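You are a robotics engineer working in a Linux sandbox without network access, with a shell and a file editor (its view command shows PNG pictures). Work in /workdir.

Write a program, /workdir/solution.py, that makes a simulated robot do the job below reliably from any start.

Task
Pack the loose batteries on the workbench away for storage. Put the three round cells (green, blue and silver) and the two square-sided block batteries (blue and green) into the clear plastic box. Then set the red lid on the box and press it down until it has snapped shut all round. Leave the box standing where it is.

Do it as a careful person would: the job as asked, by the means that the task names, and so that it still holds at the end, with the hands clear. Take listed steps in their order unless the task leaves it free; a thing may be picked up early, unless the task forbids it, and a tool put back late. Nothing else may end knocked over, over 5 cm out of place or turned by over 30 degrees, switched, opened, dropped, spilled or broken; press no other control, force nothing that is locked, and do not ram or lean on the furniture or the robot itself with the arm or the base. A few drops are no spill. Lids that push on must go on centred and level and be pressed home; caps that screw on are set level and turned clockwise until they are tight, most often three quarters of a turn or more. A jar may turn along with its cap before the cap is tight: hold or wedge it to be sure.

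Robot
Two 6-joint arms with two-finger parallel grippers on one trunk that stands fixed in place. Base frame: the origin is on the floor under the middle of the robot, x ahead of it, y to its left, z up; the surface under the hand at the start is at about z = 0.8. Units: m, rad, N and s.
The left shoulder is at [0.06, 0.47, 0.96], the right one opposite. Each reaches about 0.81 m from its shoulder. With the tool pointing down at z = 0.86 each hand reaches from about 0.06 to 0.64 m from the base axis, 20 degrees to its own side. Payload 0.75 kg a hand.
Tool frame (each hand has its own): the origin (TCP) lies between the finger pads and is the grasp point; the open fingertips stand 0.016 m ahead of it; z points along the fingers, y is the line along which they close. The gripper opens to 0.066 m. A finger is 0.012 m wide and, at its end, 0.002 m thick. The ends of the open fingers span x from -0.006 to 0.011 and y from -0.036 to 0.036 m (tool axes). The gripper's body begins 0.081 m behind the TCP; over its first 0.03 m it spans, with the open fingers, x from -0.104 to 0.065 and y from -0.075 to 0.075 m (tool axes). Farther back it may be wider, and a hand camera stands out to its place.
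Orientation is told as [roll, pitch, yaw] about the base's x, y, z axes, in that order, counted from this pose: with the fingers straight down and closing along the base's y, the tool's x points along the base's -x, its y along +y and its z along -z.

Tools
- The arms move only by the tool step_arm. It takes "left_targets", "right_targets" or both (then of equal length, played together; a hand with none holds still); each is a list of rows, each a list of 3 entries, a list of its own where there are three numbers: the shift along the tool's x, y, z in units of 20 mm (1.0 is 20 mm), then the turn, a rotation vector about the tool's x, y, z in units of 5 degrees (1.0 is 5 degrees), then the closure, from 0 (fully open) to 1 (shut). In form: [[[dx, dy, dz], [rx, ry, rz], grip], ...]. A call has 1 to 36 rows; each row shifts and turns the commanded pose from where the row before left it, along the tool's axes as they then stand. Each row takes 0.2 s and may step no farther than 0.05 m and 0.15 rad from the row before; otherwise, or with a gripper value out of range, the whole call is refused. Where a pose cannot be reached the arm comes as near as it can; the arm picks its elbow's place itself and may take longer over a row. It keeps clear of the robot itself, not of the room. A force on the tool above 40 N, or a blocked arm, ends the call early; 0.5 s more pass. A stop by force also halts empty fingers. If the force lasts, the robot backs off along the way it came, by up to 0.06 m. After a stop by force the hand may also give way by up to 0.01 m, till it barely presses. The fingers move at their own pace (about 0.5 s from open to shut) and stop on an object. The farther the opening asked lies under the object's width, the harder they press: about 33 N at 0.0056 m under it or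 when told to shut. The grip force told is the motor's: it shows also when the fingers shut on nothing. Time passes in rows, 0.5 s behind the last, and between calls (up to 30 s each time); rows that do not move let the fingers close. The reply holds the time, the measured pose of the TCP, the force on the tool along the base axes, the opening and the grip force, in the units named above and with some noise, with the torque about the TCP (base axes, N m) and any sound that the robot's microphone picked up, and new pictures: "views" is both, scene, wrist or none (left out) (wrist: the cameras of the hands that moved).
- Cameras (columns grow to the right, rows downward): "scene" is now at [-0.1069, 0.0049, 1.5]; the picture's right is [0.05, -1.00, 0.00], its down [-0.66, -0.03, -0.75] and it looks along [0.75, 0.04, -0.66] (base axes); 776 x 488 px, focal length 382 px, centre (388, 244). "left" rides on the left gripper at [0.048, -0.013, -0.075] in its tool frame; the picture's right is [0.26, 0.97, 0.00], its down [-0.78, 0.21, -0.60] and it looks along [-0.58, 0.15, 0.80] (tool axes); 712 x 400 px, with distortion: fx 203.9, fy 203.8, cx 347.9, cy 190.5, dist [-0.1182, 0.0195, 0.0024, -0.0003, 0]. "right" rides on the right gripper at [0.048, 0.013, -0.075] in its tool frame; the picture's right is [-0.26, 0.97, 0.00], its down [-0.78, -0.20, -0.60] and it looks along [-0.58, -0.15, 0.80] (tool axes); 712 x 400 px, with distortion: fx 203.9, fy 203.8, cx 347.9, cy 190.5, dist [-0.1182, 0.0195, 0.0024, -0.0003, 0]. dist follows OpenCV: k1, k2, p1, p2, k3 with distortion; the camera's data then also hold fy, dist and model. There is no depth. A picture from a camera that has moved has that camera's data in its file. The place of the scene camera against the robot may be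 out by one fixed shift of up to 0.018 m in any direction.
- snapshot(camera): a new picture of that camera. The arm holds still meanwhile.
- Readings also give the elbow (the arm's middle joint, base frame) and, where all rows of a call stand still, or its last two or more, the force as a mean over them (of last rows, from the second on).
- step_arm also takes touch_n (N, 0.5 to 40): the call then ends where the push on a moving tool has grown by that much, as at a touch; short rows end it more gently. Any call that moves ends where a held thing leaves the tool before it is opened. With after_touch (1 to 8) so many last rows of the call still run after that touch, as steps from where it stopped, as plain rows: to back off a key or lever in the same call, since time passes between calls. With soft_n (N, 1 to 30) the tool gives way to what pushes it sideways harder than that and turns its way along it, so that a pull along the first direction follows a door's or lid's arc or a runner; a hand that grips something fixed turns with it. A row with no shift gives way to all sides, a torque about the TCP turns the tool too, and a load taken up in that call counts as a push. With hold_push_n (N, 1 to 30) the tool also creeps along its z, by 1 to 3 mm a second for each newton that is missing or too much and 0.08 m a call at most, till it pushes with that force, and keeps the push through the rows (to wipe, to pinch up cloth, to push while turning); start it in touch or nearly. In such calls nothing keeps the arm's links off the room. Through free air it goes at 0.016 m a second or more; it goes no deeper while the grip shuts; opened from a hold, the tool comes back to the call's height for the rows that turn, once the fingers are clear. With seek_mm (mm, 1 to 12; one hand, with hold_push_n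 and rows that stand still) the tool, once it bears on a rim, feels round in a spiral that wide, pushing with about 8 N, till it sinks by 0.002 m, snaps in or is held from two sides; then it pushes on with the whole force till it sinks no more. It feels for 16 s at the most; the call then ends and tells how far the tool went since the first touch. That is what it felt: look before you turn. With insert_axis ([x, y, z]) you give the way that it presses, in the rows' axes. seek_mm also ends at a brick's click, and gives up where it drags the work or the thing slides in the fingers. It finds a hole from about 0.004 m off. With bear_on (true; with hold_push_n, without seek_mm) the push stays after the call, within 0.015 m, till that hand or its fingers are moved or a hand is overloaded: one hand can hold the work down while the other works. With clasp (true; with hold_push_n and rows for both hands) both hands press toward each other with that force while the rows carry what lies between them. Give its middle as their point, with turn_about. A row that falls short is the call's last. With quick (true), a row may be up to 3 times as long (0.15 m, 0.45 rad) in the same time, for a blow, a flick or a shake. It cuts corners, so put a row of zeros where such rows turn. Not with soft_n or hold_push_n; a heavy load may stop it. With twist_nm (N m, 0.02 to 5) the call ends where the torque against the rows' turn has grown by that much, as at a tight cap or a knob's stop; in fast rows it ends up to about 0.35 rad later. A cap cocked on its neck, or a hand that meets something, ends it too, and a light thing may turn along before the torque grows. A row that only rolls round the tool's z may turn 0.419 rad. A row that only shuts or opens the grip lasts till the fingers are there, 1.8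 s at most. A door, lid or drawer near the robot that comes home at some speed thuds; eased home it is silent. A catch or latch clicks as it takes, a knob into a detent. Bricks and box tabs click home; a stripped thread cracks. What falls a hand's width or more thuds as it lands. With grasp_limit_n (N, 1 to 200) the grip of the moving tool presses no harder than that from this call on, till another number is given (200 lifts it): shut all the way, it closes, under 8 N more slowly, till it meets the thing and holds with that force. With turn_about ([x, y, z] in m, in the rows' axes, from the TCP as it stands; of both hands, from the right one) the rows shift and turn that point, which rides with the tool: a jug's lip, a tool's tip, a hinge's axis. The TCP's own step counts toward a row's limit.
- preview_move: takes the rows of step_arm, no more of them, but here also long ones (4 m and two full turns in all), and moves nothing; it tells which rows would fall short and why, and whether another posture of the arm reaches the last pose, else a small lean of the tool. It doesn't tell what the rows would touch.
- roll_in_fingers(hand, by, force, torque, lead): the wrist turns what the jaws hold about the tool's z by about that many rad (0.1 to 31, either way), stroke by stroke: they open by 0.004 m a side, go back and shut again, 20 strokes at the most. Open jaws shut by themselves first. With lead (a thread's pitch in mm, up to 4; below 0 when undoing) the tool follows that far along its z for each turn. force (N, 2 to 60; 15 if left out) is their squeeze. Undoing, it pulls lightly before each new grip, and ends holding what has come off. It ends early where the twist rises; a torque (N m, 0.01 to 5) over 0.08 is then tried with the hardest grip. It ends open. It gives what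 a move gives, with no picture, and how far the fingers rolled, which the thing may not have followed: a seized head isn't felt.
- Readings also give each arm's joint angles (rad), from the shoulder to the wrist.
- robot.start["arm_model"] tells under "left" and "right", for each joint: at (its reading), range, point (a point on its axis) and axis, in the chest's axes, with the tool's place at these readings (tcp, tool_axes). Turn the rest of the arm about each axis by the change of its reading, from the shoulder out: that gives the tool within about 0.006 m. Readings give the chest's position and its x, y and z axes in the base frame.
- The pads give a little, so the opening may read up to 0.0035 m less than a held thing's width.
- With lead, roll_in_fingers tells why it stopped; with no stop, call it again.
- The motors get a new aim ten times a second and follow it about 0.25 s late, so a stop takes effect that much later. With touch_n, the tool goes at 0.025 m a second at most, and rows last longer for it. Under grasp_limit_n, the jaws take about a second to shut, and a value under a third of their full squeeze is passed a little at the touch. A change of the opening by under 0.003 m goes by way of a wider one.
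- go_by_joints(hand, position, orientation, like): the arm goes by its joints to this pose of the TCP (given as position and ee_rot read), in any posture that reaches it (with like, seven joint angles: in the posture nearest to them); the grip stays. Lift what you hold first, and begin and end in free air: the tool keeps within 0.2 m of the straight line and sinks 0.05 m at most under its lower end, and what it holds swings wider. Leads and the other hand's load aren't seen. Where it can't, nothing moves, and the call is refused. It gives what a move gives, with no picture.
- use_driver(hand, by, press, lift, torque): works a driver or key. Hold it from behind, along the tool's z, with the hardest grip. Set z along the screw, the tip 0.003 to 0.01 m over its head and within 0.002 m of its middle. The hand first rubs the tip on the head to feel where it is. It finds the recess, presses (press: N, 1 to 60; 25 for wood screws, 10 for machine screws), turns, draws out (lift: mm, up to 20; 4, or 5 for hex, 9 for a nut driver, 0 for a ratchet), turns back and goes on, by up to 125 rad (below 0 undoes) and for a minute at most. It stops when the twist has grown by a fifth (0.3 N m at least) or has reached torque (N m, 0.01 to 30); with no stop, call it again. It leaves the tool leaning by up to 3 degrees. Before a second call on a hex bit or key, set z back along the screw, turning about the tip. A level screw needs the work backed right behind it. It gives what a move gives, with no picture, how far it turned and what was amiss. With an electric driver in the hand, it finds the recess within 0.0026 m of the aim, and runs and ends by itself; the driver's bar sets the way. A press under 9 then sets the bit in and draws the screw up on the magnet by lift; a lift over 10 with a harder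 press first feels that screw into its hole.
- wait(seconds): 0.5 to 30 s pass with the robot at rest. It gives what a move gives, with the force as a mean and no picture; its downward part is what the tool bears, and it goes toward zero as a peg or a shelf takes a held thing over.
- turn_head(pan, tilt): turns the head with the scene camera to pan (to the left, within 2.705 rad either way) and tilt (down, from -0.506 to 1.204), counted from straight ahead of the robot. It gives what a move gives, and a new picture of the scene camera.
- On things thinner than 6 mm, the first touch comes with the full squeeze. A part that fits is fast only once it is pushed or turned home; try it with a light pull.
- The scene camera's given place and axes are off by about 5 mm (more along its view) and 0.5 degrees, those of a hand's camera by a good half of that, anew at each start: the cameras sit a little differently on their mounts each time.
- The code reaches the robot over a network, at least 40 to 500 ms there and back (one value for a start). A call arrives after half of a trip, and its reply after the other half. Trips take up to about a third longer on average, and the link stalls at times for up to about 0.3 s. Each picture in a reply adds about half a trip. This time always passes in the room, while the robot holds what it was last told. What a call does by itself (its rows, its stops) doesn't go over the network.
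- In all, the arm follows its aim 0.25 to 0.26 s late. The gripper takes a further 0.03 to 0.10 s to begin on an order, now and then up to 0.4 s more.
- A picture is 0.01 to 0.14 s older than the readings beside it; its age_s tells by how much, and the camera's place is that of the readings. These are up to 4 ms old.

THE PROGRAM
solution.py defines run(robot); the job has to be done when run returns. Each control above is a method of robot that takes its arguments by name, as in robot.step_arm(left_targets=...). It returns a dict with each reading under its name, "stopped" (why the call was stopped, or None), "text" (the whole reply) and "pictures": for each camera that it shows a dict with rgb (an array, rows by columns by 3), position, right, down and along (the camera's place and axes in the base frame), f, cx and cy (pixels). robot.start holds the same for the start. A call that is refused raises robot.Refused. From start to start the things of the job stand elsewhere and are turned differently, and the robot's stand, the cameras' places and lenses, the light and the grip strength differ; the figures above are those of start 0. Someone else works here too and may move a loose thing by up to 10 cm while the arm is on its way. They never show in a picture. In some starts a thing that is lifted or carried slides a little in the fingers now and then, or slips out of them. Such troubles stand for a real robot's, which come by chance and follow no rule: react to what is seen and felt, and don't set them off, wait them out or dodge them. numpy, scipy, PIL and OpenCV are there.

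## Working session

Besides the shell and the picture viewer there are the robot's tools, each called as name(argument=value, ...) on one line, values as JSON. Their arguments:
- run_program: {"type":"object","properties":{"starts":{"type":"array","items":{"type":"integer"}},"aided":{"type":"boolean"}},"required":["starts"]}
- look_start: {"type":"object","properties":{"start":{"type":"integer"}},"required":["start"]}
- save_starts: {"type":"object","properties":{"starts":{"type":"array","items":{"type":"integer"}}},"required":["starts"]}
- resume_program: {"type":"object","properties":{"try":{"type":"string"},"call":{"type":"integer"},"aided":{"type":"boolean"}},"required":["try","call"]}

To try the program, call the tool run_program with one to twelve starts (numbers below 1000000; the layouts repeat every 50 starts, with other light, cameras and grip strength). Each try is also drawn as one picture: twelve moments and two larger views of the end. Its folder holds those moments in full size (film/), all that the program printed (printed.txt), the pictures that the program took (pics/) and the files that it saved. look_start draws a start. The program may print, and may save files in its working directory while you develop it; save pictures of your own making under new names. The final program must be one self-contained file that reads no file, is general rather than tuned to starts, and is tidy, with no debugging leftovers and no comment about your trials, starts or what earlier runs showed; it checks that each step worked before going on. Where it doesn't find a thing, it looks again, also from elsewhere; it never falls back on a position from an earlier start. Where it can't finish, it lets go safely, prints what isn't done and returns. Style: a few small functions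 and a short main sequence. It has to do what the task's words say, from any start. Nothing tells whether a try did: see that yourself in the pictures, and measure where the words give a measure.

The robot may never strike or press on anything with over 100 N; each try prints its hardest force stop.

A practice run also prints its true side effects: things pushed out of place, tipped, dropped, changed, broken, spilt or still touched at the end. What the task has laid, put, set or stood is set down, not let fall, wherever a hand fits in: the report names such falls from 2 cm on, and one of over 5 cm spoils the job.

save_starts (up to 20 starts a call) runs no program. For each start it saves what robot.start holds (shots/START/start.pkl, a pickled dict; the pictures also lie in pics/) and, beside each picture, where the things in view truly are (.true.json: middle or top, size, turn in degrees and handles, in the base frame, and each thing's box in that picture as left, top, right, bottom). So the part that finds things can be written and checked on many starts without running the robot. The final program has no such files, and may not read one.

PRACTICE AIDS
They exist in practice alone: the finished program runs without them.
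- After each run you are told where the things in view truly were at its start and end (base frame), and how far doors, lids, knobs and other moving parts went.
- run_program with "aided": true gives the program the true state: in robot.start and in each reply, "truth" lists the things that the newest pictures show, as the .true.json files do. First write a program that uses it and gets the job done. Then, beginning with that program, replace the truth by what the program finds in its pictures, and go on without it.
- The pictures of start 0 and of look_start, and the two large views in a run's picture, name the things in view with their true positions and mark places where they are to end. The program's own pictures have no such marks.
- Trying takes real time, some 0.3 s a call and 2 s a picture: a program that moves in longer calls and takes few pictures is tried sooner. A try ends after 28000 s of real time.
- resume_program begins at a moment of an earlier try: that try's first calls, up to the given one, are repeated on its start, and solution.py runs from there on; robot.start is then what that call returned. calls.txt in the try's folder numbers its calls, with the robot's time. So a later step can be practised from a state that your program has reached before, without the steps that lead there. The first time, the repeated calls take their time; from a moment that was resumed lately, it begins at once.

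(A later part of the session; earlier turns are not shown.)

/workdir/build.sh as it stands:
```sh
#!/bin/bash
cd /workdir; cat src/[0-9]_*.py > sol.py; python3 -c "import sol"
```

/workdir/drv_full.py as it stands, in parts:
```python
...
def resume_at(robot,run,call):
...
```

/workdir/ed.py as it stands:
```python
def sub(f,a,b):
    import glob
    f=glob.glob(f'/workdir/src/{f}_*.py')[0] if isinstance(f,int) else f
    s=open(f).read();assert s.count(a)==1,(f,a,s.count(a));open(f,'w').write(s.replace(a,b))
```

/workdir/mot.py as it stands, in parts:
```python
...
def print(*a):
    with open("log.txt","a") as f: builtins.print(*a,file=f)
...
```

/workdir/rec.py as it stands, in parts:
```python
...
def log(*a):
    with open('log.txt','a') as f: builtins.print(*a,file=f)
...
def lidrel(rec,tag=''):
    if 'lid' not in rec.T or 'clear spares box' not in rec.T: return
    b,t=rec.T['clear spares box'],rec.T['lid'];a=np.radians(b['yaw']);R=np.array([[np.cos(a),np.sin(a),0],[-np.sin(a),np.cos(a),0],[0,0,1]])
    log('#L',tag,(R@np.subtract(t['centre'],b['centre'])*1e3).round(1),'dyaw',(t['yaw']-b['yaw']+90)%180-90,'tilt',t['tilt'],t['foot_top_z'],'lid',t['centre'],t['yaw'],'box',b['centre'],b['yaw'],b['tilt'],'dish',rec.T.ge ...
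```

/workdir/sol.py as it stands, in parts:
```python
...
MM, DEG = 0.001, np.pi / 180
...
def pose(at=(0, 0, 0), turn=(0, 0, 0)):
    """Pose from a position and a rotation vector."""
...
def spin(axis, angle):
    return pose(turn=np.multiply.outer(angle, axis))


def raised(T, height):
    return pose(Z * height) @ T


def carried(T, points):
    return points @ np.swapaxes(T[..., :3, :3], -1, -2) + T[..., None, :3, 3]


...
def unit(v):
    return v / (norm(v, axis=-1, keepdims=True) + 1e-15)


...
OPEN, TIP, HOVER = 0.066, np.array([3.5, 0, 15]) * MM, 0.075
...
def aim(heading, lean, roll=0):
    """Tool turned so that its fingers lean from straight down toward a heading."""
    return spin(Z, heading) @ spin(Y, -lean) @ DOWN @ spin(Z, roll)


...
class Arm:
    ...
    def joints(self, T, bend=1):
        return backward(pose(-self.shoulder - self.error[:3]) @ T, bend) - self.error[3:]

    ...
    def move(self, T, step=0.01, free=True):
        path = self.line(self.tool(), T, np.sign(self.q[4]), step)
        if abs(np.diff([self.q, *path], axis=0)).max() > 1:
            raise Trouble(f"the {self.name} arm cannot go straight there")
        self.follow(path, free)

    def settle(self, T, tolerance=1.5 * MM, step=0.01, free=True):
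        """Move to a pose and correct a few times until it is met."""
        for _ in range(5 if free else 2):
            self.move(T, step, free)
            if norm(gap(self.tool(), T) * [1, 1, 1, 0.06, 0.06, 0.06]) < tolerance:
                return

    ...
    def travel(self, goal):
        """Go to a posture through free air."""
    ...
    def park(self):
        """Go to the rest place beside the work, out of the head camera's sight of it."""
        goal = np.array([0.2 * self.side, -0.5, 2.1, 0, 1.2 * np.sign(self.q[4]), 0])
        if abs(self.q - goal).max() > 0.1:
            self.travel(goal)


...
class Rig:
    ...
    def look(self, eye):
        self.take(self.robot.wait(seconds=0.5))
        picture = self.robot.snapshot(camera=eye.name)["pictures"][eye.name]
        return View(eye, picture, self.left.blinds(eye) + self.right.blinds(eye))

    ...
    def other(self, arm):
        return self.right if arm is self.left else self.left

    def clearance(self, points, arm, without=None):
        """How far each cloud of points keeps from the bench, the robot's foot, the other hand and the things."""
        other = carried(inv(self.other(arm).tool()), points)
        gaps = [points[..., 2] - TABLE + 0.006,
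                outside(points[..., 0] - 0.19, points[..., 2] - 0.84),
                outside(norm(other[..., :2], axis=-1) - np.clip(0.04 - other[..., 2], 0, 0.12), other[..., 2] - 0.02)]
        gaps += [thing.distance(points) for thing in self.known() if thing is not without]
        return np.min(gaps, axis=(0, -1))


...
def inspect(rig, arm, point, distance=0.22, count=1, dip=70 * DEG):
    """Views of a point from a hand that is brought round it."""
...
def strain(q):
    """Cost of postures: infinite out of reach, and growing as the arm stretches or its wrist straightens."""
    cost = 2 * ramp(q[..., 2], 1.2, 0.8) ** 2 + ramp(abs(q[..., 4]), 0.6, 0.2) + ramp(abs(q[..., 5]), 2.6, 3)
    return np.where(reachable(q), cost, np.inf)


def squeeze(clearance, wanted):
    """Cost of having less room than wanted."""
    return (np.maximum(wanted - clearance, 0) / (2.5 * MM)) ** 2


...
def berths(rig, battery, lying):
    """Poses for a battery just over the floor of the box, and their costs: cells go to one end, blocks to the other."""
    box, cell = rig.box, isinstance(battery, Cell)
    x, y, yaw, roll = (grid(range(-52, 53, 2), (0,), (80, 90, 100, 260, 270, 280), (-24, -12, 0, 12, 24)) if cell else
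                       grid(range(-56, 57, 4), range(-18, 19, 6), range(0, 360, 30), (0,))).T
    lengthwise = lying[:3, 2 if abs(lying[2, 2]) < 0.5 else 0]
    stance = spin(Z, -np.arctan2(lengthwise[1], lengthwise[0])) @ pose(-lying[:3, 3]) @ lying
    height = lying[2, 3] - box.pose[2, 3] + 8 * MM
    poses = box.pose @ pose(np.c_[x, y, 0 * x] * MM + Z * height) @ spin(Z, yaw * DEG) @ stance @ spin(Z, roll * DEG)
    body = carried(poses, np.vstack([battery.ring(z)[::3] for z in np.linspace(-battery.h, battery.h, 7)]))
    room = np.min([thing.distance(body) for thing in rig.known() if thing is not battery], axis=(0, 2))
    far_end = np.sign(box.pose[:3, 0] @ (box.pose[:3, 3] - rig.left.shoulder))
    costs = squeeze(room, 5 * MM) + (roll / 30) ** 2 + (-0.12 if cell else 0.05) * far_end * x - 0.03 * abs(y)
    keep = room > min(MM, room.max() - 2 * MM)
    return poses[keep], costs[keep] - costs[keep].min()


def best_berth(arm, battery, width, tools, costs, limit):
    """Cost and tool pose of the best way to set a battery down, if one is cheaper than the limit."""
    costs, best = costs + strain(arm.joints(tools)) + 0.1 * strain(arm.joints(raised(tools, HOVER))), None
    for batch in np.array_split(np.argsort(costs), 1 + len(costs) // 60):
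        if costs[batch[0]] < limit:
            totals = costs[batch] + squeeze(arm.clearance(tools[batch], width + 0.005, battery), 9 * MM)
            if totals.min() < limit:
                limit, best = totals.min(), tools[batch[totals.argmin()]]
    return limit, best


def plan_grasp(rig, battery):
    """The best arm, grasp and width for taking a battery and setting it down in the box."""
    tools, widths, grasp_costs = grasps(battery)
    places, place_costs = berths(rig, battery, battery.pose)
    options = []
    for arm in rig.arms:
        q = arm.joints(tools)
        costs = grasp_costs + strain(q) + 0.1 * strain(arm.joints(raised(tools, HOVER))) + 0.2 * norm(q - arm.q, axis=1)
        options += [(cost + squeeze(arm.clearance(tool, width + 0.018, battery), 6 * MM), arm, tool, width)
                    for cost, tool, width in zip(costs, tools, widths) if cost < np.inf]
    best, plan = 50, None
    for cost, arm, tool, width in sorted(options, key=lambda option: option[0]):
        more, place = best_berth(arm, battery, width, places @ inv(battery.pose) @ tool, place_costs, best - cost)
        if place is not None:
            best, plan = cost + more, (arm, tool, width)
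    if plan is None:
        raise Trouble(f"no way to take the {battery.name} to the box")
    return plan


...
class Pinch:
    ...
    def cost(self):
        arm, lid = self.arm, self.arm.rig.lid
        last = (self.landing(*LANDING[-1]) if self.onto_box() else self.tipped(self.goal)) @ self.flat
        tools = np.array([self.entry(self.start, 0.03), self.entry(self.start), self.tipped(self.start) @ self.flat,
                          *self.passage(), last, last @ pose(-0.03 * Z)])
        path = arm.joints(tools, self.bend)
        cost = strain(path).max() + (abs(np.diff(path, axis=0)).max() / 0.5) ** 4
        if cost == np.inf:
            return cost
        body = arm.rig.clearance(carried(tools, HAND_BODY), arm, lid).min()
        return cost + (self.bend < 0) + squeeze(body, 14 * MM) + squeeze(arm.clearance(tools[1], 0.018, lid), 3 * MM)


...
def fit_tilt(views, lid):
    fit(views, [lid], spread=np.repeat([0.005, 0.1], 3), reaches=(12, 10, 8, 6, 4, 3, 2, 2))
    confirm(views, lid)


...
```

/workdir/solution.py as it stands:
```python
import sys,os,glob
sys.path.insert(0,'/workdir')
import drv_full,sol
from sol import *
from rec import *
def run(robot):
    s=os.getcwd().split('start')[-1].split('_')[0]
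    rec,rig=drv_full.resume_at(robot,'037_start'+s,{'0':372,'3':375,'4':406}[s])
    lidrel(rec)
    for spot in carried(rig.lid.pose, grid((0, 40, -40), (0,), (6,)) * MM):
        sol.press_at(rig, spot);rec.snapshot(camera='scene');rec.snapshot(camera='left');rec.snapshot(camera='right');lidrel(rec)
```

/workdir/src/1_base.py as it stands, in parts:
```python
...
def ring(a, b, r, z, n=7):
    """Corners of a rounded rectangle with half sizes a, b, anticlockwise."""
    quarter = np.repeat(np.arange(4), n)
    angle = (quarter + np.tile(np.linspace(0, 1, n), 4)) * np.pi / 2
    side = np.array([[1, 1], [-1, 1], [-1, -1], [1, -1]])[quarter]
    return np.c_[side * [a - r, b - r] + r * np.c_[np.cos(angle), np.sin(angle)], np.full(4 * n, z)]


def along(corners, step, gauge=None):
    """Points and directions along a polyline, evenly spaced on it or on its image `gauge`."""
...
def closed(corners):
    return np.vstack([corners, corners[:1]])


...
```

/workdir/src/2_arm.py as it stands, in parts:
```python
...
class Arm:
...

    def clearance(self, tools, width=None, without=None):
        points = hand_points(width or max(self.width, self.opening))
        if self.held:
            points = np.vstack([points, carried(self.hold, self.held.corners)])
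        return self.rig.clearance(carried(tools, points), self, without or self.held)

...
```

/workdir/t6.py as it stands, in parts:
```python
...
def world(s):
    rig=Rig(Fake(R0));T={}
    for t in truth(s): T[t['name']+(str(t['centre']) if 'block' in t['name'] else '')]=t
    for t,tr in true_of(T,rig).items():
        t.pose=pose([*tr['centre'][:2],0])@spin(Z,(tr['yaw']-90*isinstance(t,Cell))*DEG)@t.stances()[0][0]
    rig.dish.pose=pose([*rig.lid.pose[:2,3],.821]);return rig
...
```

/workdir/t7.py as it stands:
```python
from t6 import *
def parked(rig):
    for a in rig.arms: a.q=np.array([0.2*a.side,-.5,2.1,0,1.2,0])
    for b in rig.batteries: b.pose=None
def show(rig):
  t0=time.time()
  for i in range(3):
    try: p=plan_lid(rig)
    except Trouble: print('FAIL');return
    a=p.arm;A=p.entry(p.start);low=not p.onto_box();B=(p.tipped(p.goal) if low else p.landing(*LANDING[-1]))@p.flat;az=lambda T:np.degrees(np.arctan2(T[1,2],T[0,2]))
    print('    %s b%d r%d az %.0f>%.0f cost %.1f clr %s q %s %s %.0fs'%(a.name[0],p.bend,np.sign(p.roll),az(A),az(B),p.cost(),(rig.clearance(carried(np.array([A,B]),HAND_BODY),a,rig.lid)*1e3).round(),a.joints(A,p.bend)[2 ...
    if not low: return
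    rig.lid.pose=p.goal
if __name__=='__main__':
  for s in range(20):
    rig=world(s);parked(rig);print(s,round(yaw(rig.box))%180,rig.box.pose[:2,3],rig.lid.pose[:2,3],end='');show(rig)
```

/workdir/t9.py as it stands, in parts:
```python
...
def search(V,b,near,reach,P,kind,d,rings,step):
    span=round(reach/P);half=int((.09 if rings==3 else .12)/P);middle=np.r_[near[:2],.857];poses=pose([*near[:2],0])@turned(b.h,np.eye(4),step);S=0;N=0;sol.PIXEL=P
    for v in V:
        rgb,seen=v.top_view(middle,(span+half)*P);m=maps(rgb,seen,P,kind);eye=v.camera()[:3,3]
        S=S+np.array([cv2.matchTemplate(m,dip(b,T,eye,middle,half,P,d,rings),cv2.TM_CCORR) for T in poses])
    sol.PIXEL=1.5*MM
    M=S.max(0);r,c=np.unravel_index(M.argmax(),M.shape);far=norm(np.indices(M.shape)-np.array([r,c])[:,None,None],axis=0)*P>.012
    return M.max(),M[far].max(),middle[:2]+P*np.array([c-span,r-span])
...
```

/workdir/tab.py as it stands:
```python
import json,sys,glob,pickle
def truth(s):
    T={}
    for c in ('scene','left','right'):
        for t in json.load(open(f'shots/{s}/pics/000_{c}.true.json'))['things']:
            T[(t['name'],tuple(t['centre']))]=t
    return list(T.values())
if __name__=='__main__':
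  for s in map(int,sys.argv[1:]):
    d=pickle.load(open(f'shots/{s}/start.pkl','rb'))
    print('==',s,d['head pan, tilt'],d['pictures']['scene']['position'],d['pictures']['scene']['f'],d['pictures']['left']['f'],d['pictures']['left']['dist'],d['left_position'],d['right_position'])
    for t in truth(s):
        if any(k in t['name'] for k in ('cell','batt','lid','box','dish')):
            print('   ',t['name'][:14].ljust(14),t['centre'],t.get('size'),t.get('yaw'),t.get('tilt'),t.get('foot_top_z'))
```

```bash
cd /workdir && cat > x_rub.py <<'E'
import sys,os,glob
sys.path.insert(0,'/workdir')
import drv_full,sol
from sol import *
from rec import *
def point_at(rig, spot):
    options = []
    for arm, lean in itertools.product(rig.arms, np.arange(0, 41, 5) * DEG):
        outward = unit((spot - arm.shoulder) * [1, 1, 0])
        tool = pose(spot) @ aim(np.arctan2(outward[1], outward[0]), lean) @ pose(-TIP)
        options.append((strain(arm.joints(tool)) + (lean / 0.5) ** 2, arm, tool, outward))
    _, arm, tool, outward = min(options, key=lambda option: option[0])
    rig.other(arm).park()
    arm.opening = 0
    arm.travel(arm.joints(raised(tool, 0.04)))
    arm.settle(raised(tool, 0.012), 3 * MM)
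    return arm,tool,outward
def run(robot):
    s=os.getcwd().split('start')[-1].split('_')[0]
    rec,rig=drv_full.resume_at(robot,'037_start'+s,{'0':372,'3':375,'4':406}[s])
    def see(tag): rec.snapshot(camera=arm.name);lidrel(rec,tag)
    lid=rig.lid
    lid.pose={'0':pose([.3797,-.0222,.8656],np.radians([2.4,2.9,0]))@spin(Z,9.4*DEG),'3':pose([.2868,.026,.8651],np.radians([-8.7,-.8,0]))@spin(Z,4.3*DEG)}[s]
    views=inspect(rig,rig.left,lid.pose[:3,3],count=2)+[rig.look(rig.head)];sol.fit_tilt(views,lid)
    uphill=unit(-lid.pose[:3,2]*[1,1,0]);log('uphill',uphill)
    for depth in (0.005,0.012):
        arm,tool,out=point_at(rig,carried(lid.pose,np.array([[0,0,.006]]))[0]);see('before')
        T=pose(-depth*(Z+.2*out))@tool
        arm.move(T,step=.004,free=False);see('down')
        arm.move(pose(uphill*.01)@T,step=.003,free=False);see('drag')
        arm.move(pose(uphill*.01)@raised(tool,.04),free=False);see('up')
E
cp x_rub.py solution.py; python3 -c "import solution"
```

```text
(no output)
```

resume_program(try="037_start0", call=372, aided=true)

```text
start 0: the program ran to its end; ended at 702 s after 30 calls; force stops 0; side effects: none; picture: runs/043_start0/film.png
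truly, at the start (base frame, m): green rechargeable cell middle [0.5, 0.1, 0.807], turned 0.0 degrees; clear spares box middle [0.382, -0.017, 0.83], turned -171.0 degrees; blue rechargeable cell middle [0.44, 0.1, 0.807], turned 0.0 degrees; silver rechargeable cell middle [0.38, 0.1, 0.807], turned 0.0 degrees; block battery middle [0.545, 0.098, 0.824], turned -146.0 degrees; block battery middle [0.363, -0.104, 0.824], turned 168.0 degrees; lid middle [0.41, -0.24, 0.85], turned -90.0 degrees; steel parts dish middle [0.41, -0.24, 0.821], turned -90.0 degrees; soldering iron cord middle [0.628, -0.045, 0.808]; brass wool tip cleaner middle [0.66, -0.215, 0.814], turned -90.0 degrees; red spare board middle [0.6, 0.095, 0.804], turned -79.0 degrees; circuit board with a cold joint middle [0.65, -0.33, 0.806], turned -84.0 degrees
truly, at the end (base frame, m): clear spares box middle [0.374, -0.023, 0.83], turned -172.0 degrees; lid middle [0.374, -0.023, 0.861], turned -172.0 degrees; steel parts dish middle [0.409, -0.237, 0.821], turned -88.0 degrees; soldering iron cord middle [0.628, -0.045, 0.808]; red spare board middle [0.6, 0.095, 0.804], turned -79.0 degrees; large nut middle [0.588, -0.19, 0.803], turned -90.0 degrees; large washer middle [0.603, -0.225, 0.801], turned -10.0 degrees; wing nut middle [0.608, -0.265, 0.807], turned -50.0 degrees; brass wool tip cleaner middle [0.66, -0.215, 0.814], turned -90.0 degrees; heat dial middle [0.73, 0.0, 0.83], turned to -125.0 degrees (shut -125.0, open 125.0); soldering station switch middle [0.734, 0.038, 0.827], turned to -10.0 degrees (shut -10.0, open 10.0); black spare board middle [0.595, 0.405, 0.804], turned -116.0 degrees; soldering iron middle [0.75, -0.135, 0.838], turned 90.0 degrees; touch stylus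 middle [0.681, 0.231, 0.804], turned 104.0 degrees; cross screwdriver middle [0.74, 0.155, 0.815], turned -6.0 degrees; iron stand middle [0.761, -0.135, 0.827], turned -90.0 degrees
truly, parts that move: parts scale tare button slides from 0 (shut) to 2 (open) mm: -0 at the start, -0 to -0 on the way, -0 at the end; heat dial turns from -125 (shut) to 125 (open) degrees: -125 at the start, -125 to -125 on the way, -125 at the end; soldering station switch turns from -10 (shut) to 10 (open) degrees: -10 at the start, -10 to -10 on the way, -10 at the end
```

resume_program(try="037_start3", call=375, aided=true)

```text
start 3: the program ran to its end; ended at 751 s after 29 calls; force stops 0; side effects: none; picture: runs/044_start3/film.png
truly, at the start (base frame, m): green rechargeable cell middle [0.4, 0.2, 0.807], turned 0.0 degrees; clear spares box middle [0.28, 0.025, 0.83], turned 4.0 degrees; blue rechargeable cell middle [0.34, 0.2, 0.807], turned 0.0 degrees; silver rechargeable cell middle [0.28, 0.2, 0.807], turned 0.0 degrees; block battery middle [0.37, 0.131, 0.824], turned -96.0 degrees; block battery middle [0.419, 0.018, 0.824], turned -156.0 degrees; lid middle [0.31, -0.14, 0.85], turned -90.0 degrees; steel parts dish middle [0.31, -0.14, 0.821], turned -90.0 degrees; soldering iron cord middle [0.528, 0.055, 0.808]; brass wool tip cleaner middle [0.56, -0.115, 0.814], turned -90.0 degrees; red spare board middle [0.5, 0.195, 0.804], turned -79.0 degrees; circuit board with a cold joint middle [0.55, -0.23, 0.806], turned -84.0 degrees; soldering iron middle [0.65, -0.035, 0.838], turned 90.0 degrees; solder reel middle [0.645, -0.115, 0.813], turned -77.0 degrees; touch stylus middle [0.581, 0.331, 0.804], turned 104.0 degrees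; heat dial middle [0.63, 0.1, 0.83], turned to -125.0 degrees (shut -125.0, open 125.0)
truly, at the end (base frame, m): clear spares box middle [0.289, 0.017, 0.83], turned 4.0 degrees; lid middle [0.289, 0.017, 0.859], turned 4.0 degrees; steel parts dish middle [0.311, -0.135, 0.821], turned -88.0 degrees; large nut middle [0.488, -0.09, 0.803], turned -90.0 degrees; soldering iron cord middle [0.528, 0.055, 0.808]; large washer middle [0.503, -0.125, 0.801], turned -10.0 degrees; red spare board middle [0.5, 0.195, 0.804], turned -79.0 degrees; wing nut middle [0.508, -0.165, 0.807], turned -50.0 degrees; brass wool tip cleaner middle [0.56, -0.115, 0.814], turned -90.0 degrees; purple spare board middle [0.495, -0.405, 0.804], turned -113.0 degrees; pliers middle [0.581, -0.471, 0.807], turned 2.0 degrees; soldering iron middle [0.65, -0.035, 0.838], turned 90.0 degrees; heat dial middle [0.63, 0.1, 0.83], turned to -125.0 degrees (shut -125.0, open 125.0); parts scale middle [0.61, -0.57, 0.809], turned -90.0 degrees; circuit board with a cold joint middle [0.55, -0.23, 0.806], turned -84.0 degrees; soldering station switch middle [0.634, 0.138, 0.827], turned to -10.0 degrees (shut -10.0, open 10.0)
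truly, parts that move: heat dial turns from -125 (shut) to 125 (open) degrees: -125 at the start, -125 to -125 on the way, -125 at the end; soldering station switch turns from -10 (shut) to 10 (open) degrees: -10 at the start, -10 to -10 on the way, -10 at the end
```

```bash
cd /workdir; for d in runs/04[34]_*; do echo $d; grep -E "^#L|!|uphill" -B1 $d/log.txt | sed 's/  */ /g; s/ q \[[^]]*\]//; s/ lid \[.*\] [-0-9.]* box/ box/; s/ dish.*//' | grep -v "^--" | cut -c1-130; done
```

```text
runs/043_start0
 conf 9 red lid 0.74 ['169/242', '176/224', '37/42']
uphill [-0.9632 0.2687 -0. ]
 mv 14 r [ 0.3819 -0.0215 0.8984] e [1.2 0.5 0.4] [ 0.1 -0.2 0. ] F [-3.3, -7.1, -2.3] w 0.0 t 687.2
#L before [-1. 0.1 35. ] dyaw 1.0 tilt 4 [0.85, 0.879] box [0.376, -0.024, 0.83] -172.0 0
 mv 16 r [ 0.3806 -0.0226 0.8872] e [0.5 0.2 6.2] [ 0.3 -0.2 0.1] F [-7.4, -10.1, 1.4] w 0.0 t 689.2
#L down [-1. 0.1 34. ] dyaw 1.0 tilt 4 [0.849, 0.879] box [0.376, -0.024, 0.83] -172.0 0
 mv 18 r [ 0.3722 -0.0209 0.8832] e [ 1.7 -0.7 2.2] [ 0.4 -0.3 -0.3] F [9.2, 13.4, 5.0] w 0.0 t 691.3
#L drag [ 0.9 -1.1 30. ] dyaw 0.0 tilt 0 [0.852, 0.869] box [0.376, -0.024, 0.83] -172.0 0
 ! 20 step_arm None ['heard: snap']
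 mv 20 r [ 0.3714 -0.019 0.9254] e [ 0.3 0.3 -0.6] [ 0.1 -0.2 0. ] F [4.8, 7.2, 0.2] w 0.0 t 693.3
#L up [ 0.9 -1.1 31. ] dyaw 0.0 tilt 0 [0.852, 0.869] box [0.376, -0.024, 0.83] -172.0 0
 mv 23 r [ 0.3806 -0.0228 0.8962] e [-0.1 -0.8 -1.9] [-0.2 0.1 0.1] F [4.2, 5.4, 0.1] w 0.0 t 696.0
#L before [ 0.9 -1.1 31. ] dyaw 0.0 tilt 0 [0.852, 0.869] box [0.376, -0.024, 0.83] -172.0 0
 mv 25 r [ 0.3807 -0.0235 0.8833] e [1.4 0.5 9.3] [ 0.7 -0.6 0.1] F [7.0, 8.8, 12.4] w 0.0 t 698.3
#L down [ 0. 0. 31.] dyaw 0.0 tilt 0 [0.852, 0.869] box [0.376, -0.023, 0.83] -172.0 0
 mv 27 r [ 0.3797 -0.0236 0.8836] e [10. -2.4 9.5] [ 0.8 -1. -0.5] F [2.4, -5.1, 2.7] w 0.0 t 700.4
#L drag [ 0. 0. 31.] dyaw 0.0 tilt 0 [0.852, 0.869] box [0.375, -0.023, 0.83] -172.0 0
 mv 29 r [ 0.3706 -0.0191 0.9214] e [-0.5 0.2 -4.6] [-0.2 0.3 -0. ] F [-3.6, -3.8, -3.5] w 0.0 t 702.4
#L up [ 0. 0. 31.] dyaw 0.0 tilt 0 [0.852, 0.869] box [0.374, -0.023, 0.83] -172.0 0
runs/044_start3
 conf 11 red lid 0.70 ['164/240', '162/234', '59/73']
uphill [ 0.0016 -1. -0. ]
 mv 13 l [0.2886 0.0243 0.8991] e [0.2 0.4 0.4] [-0. -0.1 0.1] F [-2.9, 7.7, -2.1] w 0.0 t 734.0
#L before [ 0.2 3. 36. ] dyaw 0.0 tilt 9 [0.849, 0.882] box [0.286, 0.022, 0.83] 4.0 0
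 mv 15 l [0.2879 0.0241 0.8858] e [-0. -0.8 4.1] [ 0.1 -0.2 -0.1] F [4.9, -10.5, 8.0] w 0.0 t 736.2
#L down [ 0.2 3. 36. ] dyaw 0.0 tilt 9 [0.849, 0.882] box [0.286, 0.022, 0.83] 4.0 0
 mv 17 l [0.2887 0.0144 0.8808] e [ 0.8 -0.4 -0.8] [ 0.3 -0.1 0.3] F [0.7, 0.5, -1.1] w 0.0 t 738.3
#L drag [ 0. 0. 31.] dyaw 0.0 tilt 0 [0.852, 0.869] box [0.286, 0.022, 0.83] 4.0 0
 mv 19 l [0.2879 0.0132 0.923 ] e [-0.5 -0.7 -3.6] [ 0.3 0.1 -0. ] F [3.5, -6.2, -2.0] w 0.0 t 740.5
#L up [ 0. 0. 31.] dyaw 0.0 tilt 0 [0.852, 0.869] box [0.286, 0.022, 0.83] 4.0 0
 mv 22 l [0.2869 0.0227 0.8987] e [-1.5 -1.2 -0. ] [ 0.1 -0.2 -0.1] F [6.4, -12.8, 2.7] w 0.0 t 743.6
#L before [ 0. 0. 31.] dyaw 0.0 tilt 0 [0.852, 0.869] box [0.286, 0.022, 0.83] 4.0 0
 ! 24 step_arm None ['heard: snap']
 mv 24 l [0.2859 0.0241 0.8794] e [-1.4 -2. 4.7] [-0.2 -0.1 -0.2] F [-6.7, 8.8, 0.5] w 0.0 t 746.3
#L down [ 0. 0. 29.] dyaw 0.0 tilt 0 [0.851, 0.868] box [0.286, 0.022, 0.83] 4.0 0
 mv 26 l [0.2903 0.0172 0.8795] e [3. 1.1 4.8] [-0.3 -0.3 0.7] F [-7.3, 16.8, -1.1] w 0.0 t 748.3
#L drag [ 0. 0. 29.] dyaw 0.0 tilt 0 [0.851, 0.868] box [0.289, 0.017, 0.83] 4.0 0
 mv 28 l [0.2913 0.0149 0.9252] e [ 2.8 1. -1.4] [0.1 0.1 0.2] F [6.0, -9.8, 0.7] w 0.0 t 750.5
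#L up [ 0. 0. 29.] dyaw 0.0 tilt 0 [0.851, 0.868] box [0.289, 0.017, 0.83] 4.0 0
```

```bash
cd /workdir && python3 - <<'E'
import glob,re
for d in sorted(glob.glob('runs/037_*')):
    prev=None;lid=None;pend=None
    for l in open(d+'/log.txt'):
        l=re.sub(' +',' ',l);m=re.search(r'ERR (\[.*?\] \S+) tt (\d+) (\[.*?\])',l)
        if not m: continue
        if 'clear box' in l and l.startswith(' loc'):
            if lid and lid[0]==l.split()[1] and m[3].count('/')==2: pend=(d[9:],'before',prev,'| under',l.split()[6:8],m[1],m[3].replace("'",''))
            else: prev=m[1]+m[3].replace("'",'')
        elif l.startswith(' fit'):
            lid=(l.split()[1],m[1])
            if pend: print(*pend,'| lid',m[1]);pend=None
E
grep -h "^## box" runs/037_start{0,1,3,4,7,9,10,14}/log.txt | awk 'NR%1==0' | grep -v ", 7\]" | sed "s/## box \[[^]]*\]//; s/[(),']//g" | uniq | cut -c1-200 | awk '!s[substr($0,1,6)]++'
```

```text
start0 before [ 5.4 2.2 -0.2] 1.7[79/154, 76/158, 26/150, 0/0, 143/344] | under ['True', '0.26'] [ 3.3 2.6 -0.2] 0.7 [47/114, 77/192] | lid [3.1 1.7 0.7] 1.5
start0 before [ 5.4 2.2 -0.2] 1.7[79/154, 76/158, 26/150, 0/0, 143/344] | under ['True', '0.27'] [ 2.1 3.3 -0.2] 1.2 [41/115, 56/165] | lid [2.4 2.1 1.1] 0.4
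start0 before [ 5.4 2.2 -0.2] 1.7[79/154, 76/158, 26/150, 0/0, 143/344] | under ['True', '0.26'] [ 2.7 2.9 -0.2] 0.5 [37/119, 74/209] | lid [3. 2.1 0. ] 0.2
start0 before [ 5.4 2.2 -0.2] 1.7[79/154, 76/158, 26/150, 0/0, 143/344] | under ['True', '0.27'] [ 3. 2.6 -0.2] 0.6 [34/112, 82/181] | lid [ 4.8 1.7 -11.8] 6.7
start1 before [ 1.2 -1.5 -0.2] 0.2[49/141, 0/0, 14/42, 23/202, 207/344] | under ['False', '0.10'] [ 1.2 -1.5 -0.2] 0.2 [37/94, 1/22] | lid [ 2.2 -3. 0.3] 0.1
start10 before [-0.3 -2.2 -0.2] -0.3[70/137, 40/83, 64/201, 38/99, 251/344] | under ['True', '0.29'] [-0.2 -0.9 -0.2] -0.2 [47/89, 70/157] | lid [ 0.5 -2.3 0.6] 0.7
start14 before [ 2.1 -1.9 -0.2] 0.9[64/132, 2/31, 0/0, 5/40, 240/344] | under ['True', '0.21'] [ 1.7 -0.8 -0.2] 0.4 [56/102, 59/130] | lid [ 1.3 -1.7 0.1] 0.9
start3 before [ 0.6 0.5 -0.2] -0.0[0/0, 29/94, 88/239, 52/93, 226/344] | under ['True', '0.29'] [ 0.2 2.2 -0.2] 0.2 [39/81, 75/144] | lid [ 1.2 -0.1 -0.4] 0.7
start3 before [ 0.6 0.5 -0.2] -0.0[0/0, 29/94, 88/239, 52/93, 226/344] | under ['True', '0.30'] [-0.3 1.7 -0.2] -0.3 [29/64, 69/176] | lid [ 0.8 0.9 -0.2] 0.5
start4 before [ 6.7 -3. -0.2] -0.0[240/335, 76/339, 157/297, 141/296, 154/344] | under ['True', '0.26'] [ 6.1 -1.3 -0.2] 0.5 [53/121, 72/142] | lid [ 6.2 -2.5 -0.3] 0.3
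start4 before [ 6.7 -3. -0.2] -0.0[240/335, 76/339, 157/297, 141/296, 154/344] | under ['True', '0.30'] [ 7.3 -4.7 -0.2] -0.6 [46/182, 85/210] | lid [ 7. -3.7 0.3] -0.3
start4 before [ 6.7 -3. -0.2] -0.0[240/335, 76/339, 157/297, 141/296, 154/344] | under ['True', '0.28'] [ 7.1 -4.8 -0.2] -1.5 [59/167, 71/204] | lid [ 5.5 -2.5 0. ] -0.6
start4 before [ 6.7 -3. -0.2] -0.0[240/335, 76/339, 157/297, 141/296, 154/344] | under ['True', '0.25'] [ 7.2 -4.8 -0.2] -1.5 [63/168, 72/196] | lid [ 6.4 -2.4 0.1] 0.3
start4 before [ 6.4 -2. -0.2] -0.6[169/300, 93/335, 127/344] | under ['True', '0.26'] [ 7.1 -4.8 -0.2] -0.5 [38/150, 71/172] | lid [ 7.3 -1.2 -1.2] -1.6
 -172.0 0 green  [-10 -2 11] 10 90 blue r [-26 -3 11] 11 90 silver [-53 1 11] -4 90 block0 [-180 -95 52] 26 0 block1 [12 -13 28] -90 0 lid [-1 223 50] 82 0
 175.0 0 green  [-5 4 11] 14 90 blue r [-21 1 11] 15 90 silver [-48 5 11] 0 90 block0 [-146 -127 52] 39 0 block1 [32 10 28] -1 0 lid [-1 -16 65] -1 12
 54.0 0 green  [8 -1 11] 10 90 blue r [-22 -2 11] 1 90 silver [-47 -1 11] -1 90 block0 [28 -6 28] -90 0 block1 [22 -134 50] -33 0 lid [-150 -131 50] 36 0
 4.0 0 green  [5 2 11] 10 90 blue r [26 1 11] 10 90 silver [51 -2 11] -1 90 block0 [-23 0 28] -90 0 block1 [137 -17 53] 20 0 lid [16 -166 50] 86 0
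 3.0 0 green  [4 2 11] 10 90 blue r [26 2 11] 10 90 silver [51 -2 11] -1 90 block0 [-23 0 28] -90 0 block1 [134 -10 53] 21 0 lid [0 0 61] 0 0
 154.0 0 green  [-8 1 11] 11 90 blue r [-29 -3 11] 10 90 silver [-50 0 11] 1 90 block0 [-13 19 42] 1 0 block1 [-116 5 109] 43 84 lid [-78 168 50] -64 0
 158.0 0 green  [-20 8 11] 1 90 blue r [-34 -3 11] 7 90 silver [-52 1 11] 0 90 block0 [-44 18 31] -44 90 block1 [-135 18 109] 39 84 lid [0 -1 61] 0 0 cell c [-539 243 14] -68 0
 118.0 0 green  [-56 -3 24] 16 87 blue r [-30 1 11] -11 90 silver [-53 1 11] -1 90 block0 [-77 -81 53] 51 1 block1 [8 -9 28] 0 0 lid [-197 64 50] -28 0
 -89.0 0 green  [4 0 11] -9 90 blue r [32 -1 11] -9 90 silver [53 -3 11] -8 90 block0 [36 -1 42] 1 4 block1 [56 146 53] 5 0 lid [193 39 50] -1 0
 6.0 0 green  [15 1 11] 10 90 blue r [39 3 11] 10 90 silver [54 3 11] 10 90 block0 [-16 -2 28] 89 0 block1 [146 -149 51] 64 0 lid [6 -162 50] 84 0
 7.0 0 green  [15 1 11] 10 90 blue r [39 3 11] 11 90 silver [53 4 11] 11 90 block0 [-16 -2 28] -90 0 block1 [138 -147 51] 63 0 lid [0 0 61] 0 0
 171.0 0 green  [-7 0 11] 1 90 blue r [-30 -1 11] 1 90 silver [-53 1 11] -3 90 block0 [16 10 97] 0 0 block1 [15 12 28] 1 0 lid [-53 226 50] -81 0
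```

```bash
cd /workdir && cat off.py | head -40; cat t6.py | head -50; python3 - <<'E'
from ed import sub
sub(7,"body = carried(poses, np.vstack([battery.ring(z)[::3] for z in np.linspace(-battery.h, battery.h, 7)]))",
"body = carried(poses, np.vstack([along(closed(battery.ring(z)), 5 * MM)[0] for z in np.linspace(-battery.h, battery.h, 7)]))")
E
./build.sh
```

```text
from sol import *
import sol,sys,glob,time
from rec import load
np.set_printoptions(precision=2,suppress=True,linewidth=200)
class Fake:
    def __init__(s,r): s.start=r
def true_of(T,rig):
    bl=sorted([t for k,t in T.items() if 'block' in k],key=lambda t:-t['centre'][1])
    return dict(zip([rig.lid,rig.box,*rig.batteries],[T['lid'],T['clear spares box'],T['silver rechargeable cell'],T['blue rechargeable cell'],T['green rechargeable cell'],*bl]))
def yaw(t):
    v=t.pose[:3,2] if isinstance(t,Cell) else t.pose[:3,0]
    return np.degrees(np.arctan2(v[1],v[0]))+(90 if isinstance(t,Cell) else 0)
def err(t,tr): return np.r_[(t.pose[:3,3]-tr['centre'])*1e3,(yaw(t)-tr['yaw']+90)%180-90].round(1)
def view_of(rig,l):
    for a in rig.arms: a.read(l['r'],True)
    if l['cam']=='scene' and getattr(rig,'head',None) is None: rig.head=Head(l['pic'])
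    e=rig.head if l['cam']=='scene' else getattr(rig,l['cam'])
    return View(e,l['pic'],rig.left.blinds(e)+rig.right.blinds(e))
def draw(v,things,k=2):
    im=cv2.resize(np.clip(v.rgb[...,::-1]*200*(.6+.4*v.free[...,None]),0,255).astype(np.uint8),None,fx=k,fy=k,interpolation=cv2.INTER_CUBIC)
    for t in things:
        if t.pose is None: continue
        F=inv(v.eye.mount) if isinstance(t,Fingers) else inv(v.camera())@t.pose;P,n,o,g=v.edges(t,F,2)
        for u,gg in zip(v.pixels(P,F),g&(abs(o)<1.2)): cv2.circle(im,tuple(np.round((u+.5)*k-.5).astype(int)),1,(0,255,255) if gg else (255,0,255),-1)
    return im
from rec import restore
def replay(L,i):
    rig=Rig(Fake(L[i]['r']));restore(sol,rig,L[i]['state']);return rig
def views_of(L,*I):
    rig=replay(L,I[-1]);return rig,[view_of(rig,L[i]) for i in I]
from off import *
from tab import truth
R0=load('runs/017_start1/log.pkl')[0]['r']
def world(s):
    rig=Rig(Fake(R0));T={}
    for t in truth(s): T[t['name']+(str(t['centre']) if 'block' in t['name'] else '')]=t
    for t,tr in true_of(T,rig).items():
        t.pose=pose([*tr['centre'][:2],0])@spin(Z,(tr['yaw']-90*isinstance(t,Cell))*DEG)@t.stances()[0][0]
    rig.dish.pose=pose([*rig.lid.pose[:2,3],.821]);return rig
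if __name__=='__main__':
  for s in range(20):
    rig=world(s);out=[];t0=time.time()
    for b in rig.batteries:
        try: a,g,w,e=plan_packing(rig,b)
        except Trouble: out.append('FAIL');continue
        c=[a.clearance(g,w+.018,b),a.clearance(e,w+.005,b)];b.pose=raised(e@inv(g)@b.pose,-.003);p=(inv(rig.box.pose)@b.pose)[:2,3]*1e3
        out.append('%s L%d (%d,%d) c%d,%d q%.1f,%.1f'%(a.name[0],np.degrees(np.arccos(-g[2,2])),*p.round(),c[0]*1e3,c[1]*1e3,a.joints(g)[2],a.joints(e)[2]))
    print(s,'|'.join(out),'%.0fs'%(time.time()-t0))
```

```bash
cd /workdir && cat > t10.py <<'E'
from t6 import *
rng=np.random.default_rng(0)
for s in map(int,sys.argv[1:]) if sys.argv[1:] else range(20):
    rig=world(s);out=[];t0=time.time()
    for a in rig.arms: a.q=np.array([0.2*a.side,-.5,2.1,0,1.2,0])
    for b in rig.batteries:
        try: a,g,w=plan_grasp(rig,b)
        except Trouble: out.append('FAIL');continue
        P,C=berths(rig,b,b.pose);cost,e=best_berth(a,b,w,P@inv(b.pose)@g,C,60)
        c=[a.clearance(g,w+.018,b),a.clearance(e,w+.005,b)];b.pose=raised(e@inv(g)@b.pose,-.003);p=(inv(rig.box.pose)@b.pose)[:2,3]*1e3
        out.append('%s L%d (%d,%d) c%d,%d q%.1f,%.1f $%.0f'%(a.name[0],np.degrees(np.arccos(-g[2,2])),*p.round(),c[0]*1e3,c[1]*1e3,a.joints(g)[2],a.joints(e)[2],cost))
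    print(s,'|'.join(out),'%.0fs'%(time.time()-t0),flush=True)
E
python3 t10.py
```

```text
0 l L8 (-50,0) c7,7 q1.5,1.1 $2|l L8 (-22,0) c7,9 q1.3,1.0 $2|l L14 (4,0) c4,8 q1.2,1.1 $3|l L23 (44,12) c29,8 q1.2,1.2 $0|r L8 (36,-18) c13,6 q1.6,1.2 $1 2s
1 l L0 (-48,0) c8,8 q2.1,1.5 $1|l L0 (-20,0) c8,8 q1.9,1.5 $1|l L0 (8,0) c8,8 q1.7,1.5 $3|l L0 (48,6) c31,10 q1.4,1.6 $0|l L15 (32,-12) c29,5 q1.1,1.8 $3 2s
2 l L0 (50,0) c8,8 q1.6,1.2 $1|l L8 (22,0) c7,9 q1.5,1.2 $1|l L8 (-6,0) c7,9 q1.2,1.3 $1|l L15 (-44,12) c29,9 q1.2,1.1 $1|r L32 (-32,-12) c23,0 q1.0,1.3 $16 1s
3 l L0 (48,0) c8,8 q2.1,1.4 $1|l L0 (20,0) c8,8 q1.9,1.3 $1|l L0 (-8,0) c8,8 q1.7,1.4 $3|l L0 (-52,0) c22,9 q1.6,1.5 $0|l L15 (-28,0) c9,10 q1.2,1.3 $0 2s
4 l L0 (-50,0) c8,8 q1.8,1.3 $1|l L0 (-22,0) c8,9 q1.6,1.2 $1|l L0 (6,0) c8,9 q1.3,1.3 $1|l L23 (44,12) c22,8 q1.0,1.2 $0|r L23 (24,-12) c29,4 q1.0,1.0 $6 1s
5 l L0 (48,0) c8,8 q1.8,1.2 $1|l L0 (20,0) c8,9 q1.6,1.4 $1|l L0 (-8,0) c8,8 q1.3,1.3 $1|l L23 (-48,12) c23,8 q1.2,1.4 $0|r L8 (-36,-18) c11,5 q1.2,1.0 $4 1s
6 l L0 (50,0) c8,8 q1.6,1.3 $1|l L0 (22,0) c8,9 q1.4,1.2 $1|l L8 (-6,0) c7,9 q1.2,1.3 $1|l L32 (-48,12) c6,7 q1.0,1.2 $1|r L23 (-24,0) c29,8 q1.2,1.2 $3 1s
7 l L0 (-50,0) c8,8 q1.6,1.2 $1|l L8 (-22,0) c7,9 q1.5,1.1 $2|l L8 (6,0) c7,9 q1.3,1.3 $1|r L32 (48,12) c9,8 q1.1,1.2 $0|r L7 (28,-12) c17,7 q1.1,1.2 $2 1s
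8 l L8 (40,0) c7,8 q1.3,0.9 $3|l L0 (12,0) c8,7 q1.2,1.1 $3|l L8 (-16,0) c7,8 q1.0,1.0 $2|r L23 (-48,12) c5,8 q1.2,1.3 $0|r L8 (-36,-18) c14,6 q1.2,1.1 $4 1s
9 l L8 (50,0) c7,8 q1.5,1.1 $1|l L8 (22,0) c7,9 q1.5,1.0 $2|l L8 (-6,0) c7,9 q1.3,1.2 $3|r L15 (-52,0) c5,10 q1.1,1.4 $0|r L7 (-28,0) c30,8 q1.2,1.4 $0 1s
10 l L8 (46,0) c7,8 q1.9,1.1 $1|l L8 (18,0) c7,9 q1.7,1.1 $1|l L8 (-10,0) c7,9 q1.4,1.2 $3|l L15 (-44,-12) c29,9 q1.3,1.2 $0|r L8 (-36,18) c30,8 q1.2,1.4 $1 1s
11 l L0 (-48,0) c8,8 q2.1,1.5 $1|l L0 (-20,0) c8,8 q1.9,1.4 $1|l L0 (8,0) c8,8 q1.7,1.5 $3|l L0 (48,6) c31,10 q1.4,1.7 $0|l L15 (32,-12) c29,5 q1.0,1.8 $3 2s
12 l L8 (50,0) c7,8 q1.5,1.2 $1|l L8 (22,0) c7,9 q1.5,1.1 $2|l L8 (-6,0) c7,9 q1.2,1.3 $3|l L23 (-44,12) c5,8 q1.0,1.1 $1|l L23 (-32,-12) c28,3 q1.0,1.4 $6 1s
13 l L0 (-50,0) c8,8 q1.6,1.1 $1|l L8 (-22,0) c7,9 q1.5,1.1 $2|l L8 (6,0) c7,9 q1.3,1.3 $1|l L23 (40,-12) c29,9 q1.2,1.2 $1|r L0 (36,18) c31,8 q1.4,1.2 $1 1s
14 l L0 (-48,0) c8,8 q1.9,1.5 $1|l L0 (-20,0) c8,8 q1.7,1.4 $1|l L0 (8,0) c8,8 q1.5,1.6 $3|l L8 (48,6) c13,9 q1.1,1.6 $0|l L23 (24,0) c29,7 q0.9,1.2 $4 2s
15 l L0 (48,0) c8,8 q1.9,1.6 $1|l L0 (20,0) c8,8 q1.7,1.5 $1|l L0 (-8,0) c8,8 q1.5,1.6 $3|r L32 (-32,18) c23,10 q1.0,1.2 $1|l L23 (-36,-18) c22,8 q1.0,1.9 $1 2s
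16 l L8 (-50,0) c7,8 q1.9,1.0 $1|l L8 (-22,0) c7,8 q1.7,1.1 $2|l L8 (6,0) c7,9 q1.4,1.2 $1|l L15 (44,12) c5,11 q1.3,1.1 $0|r L8 (36,-18) c30,8 q1.0,1.4 $1 2s
17 l L8 (-50,0) c7,8 q1.3,1.0 $2|l L0 (-14,0) c8,7 q1.2,1.1 $3|l L8 (14,0) c7,9 q1.0,1.1 $5|r L32 (52,0) c12,6 q1.0,1.0 $2|r L15 (32,0) c23,7 q1.4,1.1 $2 2s
18 l L0 (48,0) c8,8 q2.1,1.4 $1|l L0 (20,0) c8,8 q1.9,1.4 $1|l L0 (-8,0) c8,8 q1.7,1.5 $3|l L23 (-48,-12) c22,8 q1.2,1.5 $0|r L15 (-36,18) c29,7 q1.2,1.3 $1 2s
19 l L8 (-46,0) c7,8 q1.7,1.1 $1|l L8 (-18,0) c7,8 q1.5,1.1 $2|l L8 (10,0) c2,8 q1.2,1.1 $3|l L23 (48,-12) c29,8 q1.2,1.3 $0|r L40 (52,18) c28,-1 q1.0,1.2 $18 1s
```

```bash
cd /workdir && python3 - <<'E'
from ed import sub
sub(2,"def clearance(self, tools, width=None, without=None):","def clearance(self, tools, width=None, without=()):")
sub(2,"self, without or self.held)","self, [self.held, *without])")
sub(5,"def clearance(self, points, arm, without=None):","def clearance(self, points, arm, without):")
sub(5,"if thing is not without]","if thing not in without]")
sub(7,"""    costs, best = costs + strain(arm.joints(tools)) + 0.1 * strain(arm.joints(raised(tools, HOVER))), None
""","""    costs, best = costs + strain(arm.joints(tools)) + 0.1 * strain(arm.joints(raised(tools, HOVER))), None
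    harmless = [other for other in arm.rig.batteries if other is battery or isinstance(other, Cell)]
""")
sub(7,"width + 0.005, battery)","width + 0.005, harmless)")
sub(7,"width + 0.018, battery)","width + 0.018, [battery])")
sub(7,"squeeze(room, 5 * MM)","squeeze(room, 6.5 * MM)")
sub(8,"HAND_BODY), arm, lid)","HAND_BODY), arm, [lid])")
sub(8,"0.018, lid)","0.018, [lid])")
sub('t10.py',"c=[a.clearance(g,w+.018,b),a.clearance(e,w+.005,b)]","c=[a.clearance(g,w+.018,[b]),a.clearance(e,w+.005,[b])]")
sub('t7.py',"a,rig.lid)","a,[rig.lid])")
E
./build.sh; python3 t10.py | cut -d'|' -f2-
```

```text
l L8 (-30,0) c7,1 q1.3,1.0 $1|l L14 (-10,0) c4,2 q1.2,1.1 $0|l L23 (44,12) c29,8 q1.2,1.2 $0|r L8 (36,-18) c13,6 q1.6,1.2 $1 2s
l L0 (-30,0) c8,0 q1.9,1.5 $0|l L0 (-12,0) c8,0 q1.7,1.5 $0|l L0 (48,6) c31,10 q1.4,1.6 $0|l L15 (20,0) c29,10 q1.1,1.4 $2 1s
l L8 (30,0) c7,1 q1.5,1.1 $0|l L8 (10,0) c7,1 q1.2,1.2 $0|l L15 (-40,12) c29,10 q1.2,1.3 $1|r L32 (-16,0) c23,6 q1.0,1.1 $3 1s
l L0 (30,0) c8,0 q1.9,1.3 $0|l L0 (12,0) c8,0 q1.7,1.3 $0|l L0 (-52,0) c22,9 q1.6,1.5 $0|l L15 (-28,0) c9,10 q1.2,1.3 $0 1s
l L8 (-30,0) c7,1 q1.6,1.2 $0|l L0 (-10,0) c8,1 q1.3,1.3 $0|l L23 (44,12) c22,8 q1.0,1.2 $0|r L23 (16,-12) c29,7 q1.0,1.0 $3 1s
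l L0 (28,0) c8,1 q1.6,1.3 $0|l L0 (8,0) c8,1 q1.3,1.2 $0|l L23 (-48,12) c23,8 q1.2,1.4 $0|r L15 (-20,-12) c14,7 q1.3,1.2 $1 1s
l L8 (30,0) c7,1 q1.5,1.2 $0|l L8 (10,0) c7,1 q1.2,1.3 $0|l L32 (-48,12) c6,7 q1.0,1.2 $1|r L23 (-20,0) c29,8 q1.2,1.2 $2 1s
l L0 (-30,0) c8,1 q1.4,1.0 $1|l L8 (-10,0) c7,1 q1.3,1.1 $0|r L32 (48,12) c9,8 q1.1,1.2 $0|r L7 (20,-6) c17,8 q1.1,1.2 $1 1s
l L0 (14,0) c8,6 q1.2,1.0 $3|l L8 (-6,0) c7,1 q1.0,1.0 $1|r L23 (-48,12) c5,8 q1.2,1.4 $0|r L0 (-32,-18) c28,8 q1.2,1.0 $1 1s
l L8 (30,0) c7,1 q1.5,1.0 $1|l L8 (10,0) c7,1 q1.3,1.1 $0|r L15 (-52,0) c5,10 q1.1,1.4 $0|r L7 (-28,0) c30,8 q1.2,1.4 $0 1s
l L8 (26,0) c7,1 q1.7,1.1 $0|l L8 (6,0) c7,1 q1.4,1.2 $0|l L15 (-44,-12) c29,9 q1.3,1.2 $0|r L8 (-36,18) c30,8 q1.2,1.4 $1 1s
l L0 (-30,0) c8,0 q1.9,1.4 $0|l L0 (-12,0) c8,0 q1.7,1.4 $0|l L0 (48,-6) c31,10 q1.4,1.6 $0|l L23 (16,12) c24,8 q1.3,1.7 $1 1s
l L8 (30,0) c7,1 q1.5,1.0 $1|l L8 (10,0) c7,1 q1.2,1.2 $0|l L23 (-44,12) c5,8 q1.0,1.1 $1|l L23 (-16,-6) c28,7 q1.0,1.3 $2 1s
l L8 (-30,0) c7,1 q1.5,1.0 $1|l L8 (-10,0) c7,1 q1.3,1.1 $0|l L23 (40,-12) c29,9 q1.2,1.2 $1|r L0 (36,18) c31,8 q1.4,1.2 $1 1s
l L0 (-30,0) c8,0 q1.7,1.4 $0|l L0 (-12,0) c8,0 q1.5,1.5 $0|l L8 (48,6) c13,9 q1.1,1.6 $0|l L23 (16,-12) c22,8 q1.1,1.7 $1 1s
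l L0 (30,0) c8,0 q1.7,1.4 $0|l L0 (12,0) c8,0 q1.5,1.5 $0|r L32 (-32,12) c23,9 q1.0,1.2 $1|l L23 (-32,-18) c22,6 q1.0,1.9 $2 1s
l L8 (-30,0) c7,1 q1.7,1.0 $1|l L8 (-10,0) c7,1 q1.4,1.1 $0|l L7 (40,-12) c12,8 q1.2,1.2 $1|r L8 (36,18) c30,8 q1.0,1.3 $1 1s
l L0 (-14,0) c8,7 q1.2,1.1 $3|l L8 (-34,0) c7,-3 q1.0,1.1 $3|r L32 (32,-18) c12,10 q1.0,1.7 $1|r L8 (40,12) c20,8 q1.1,1.3 $1 1s
l L0 (30,0) c8,0 q1.9,1.4 $0|l L0 (12,0) c8,0 q1.7,1.4 $0|l L23 (-48,-12) c22,8 q1.2,1.7 $0|r L15 (-32,12) c29,7 q1.2,1.3 $1 1s
l L8 (-28,0) c7,0 q1.5,1.1 $0|l L8 (-10,0) c2,0 q1.2,1.1 $0|l L23 (48,-12) c29,8 q1.2,1.3 $0|l L39 (12,-12) c6,5 q0.9,1.7 $5 1s
```

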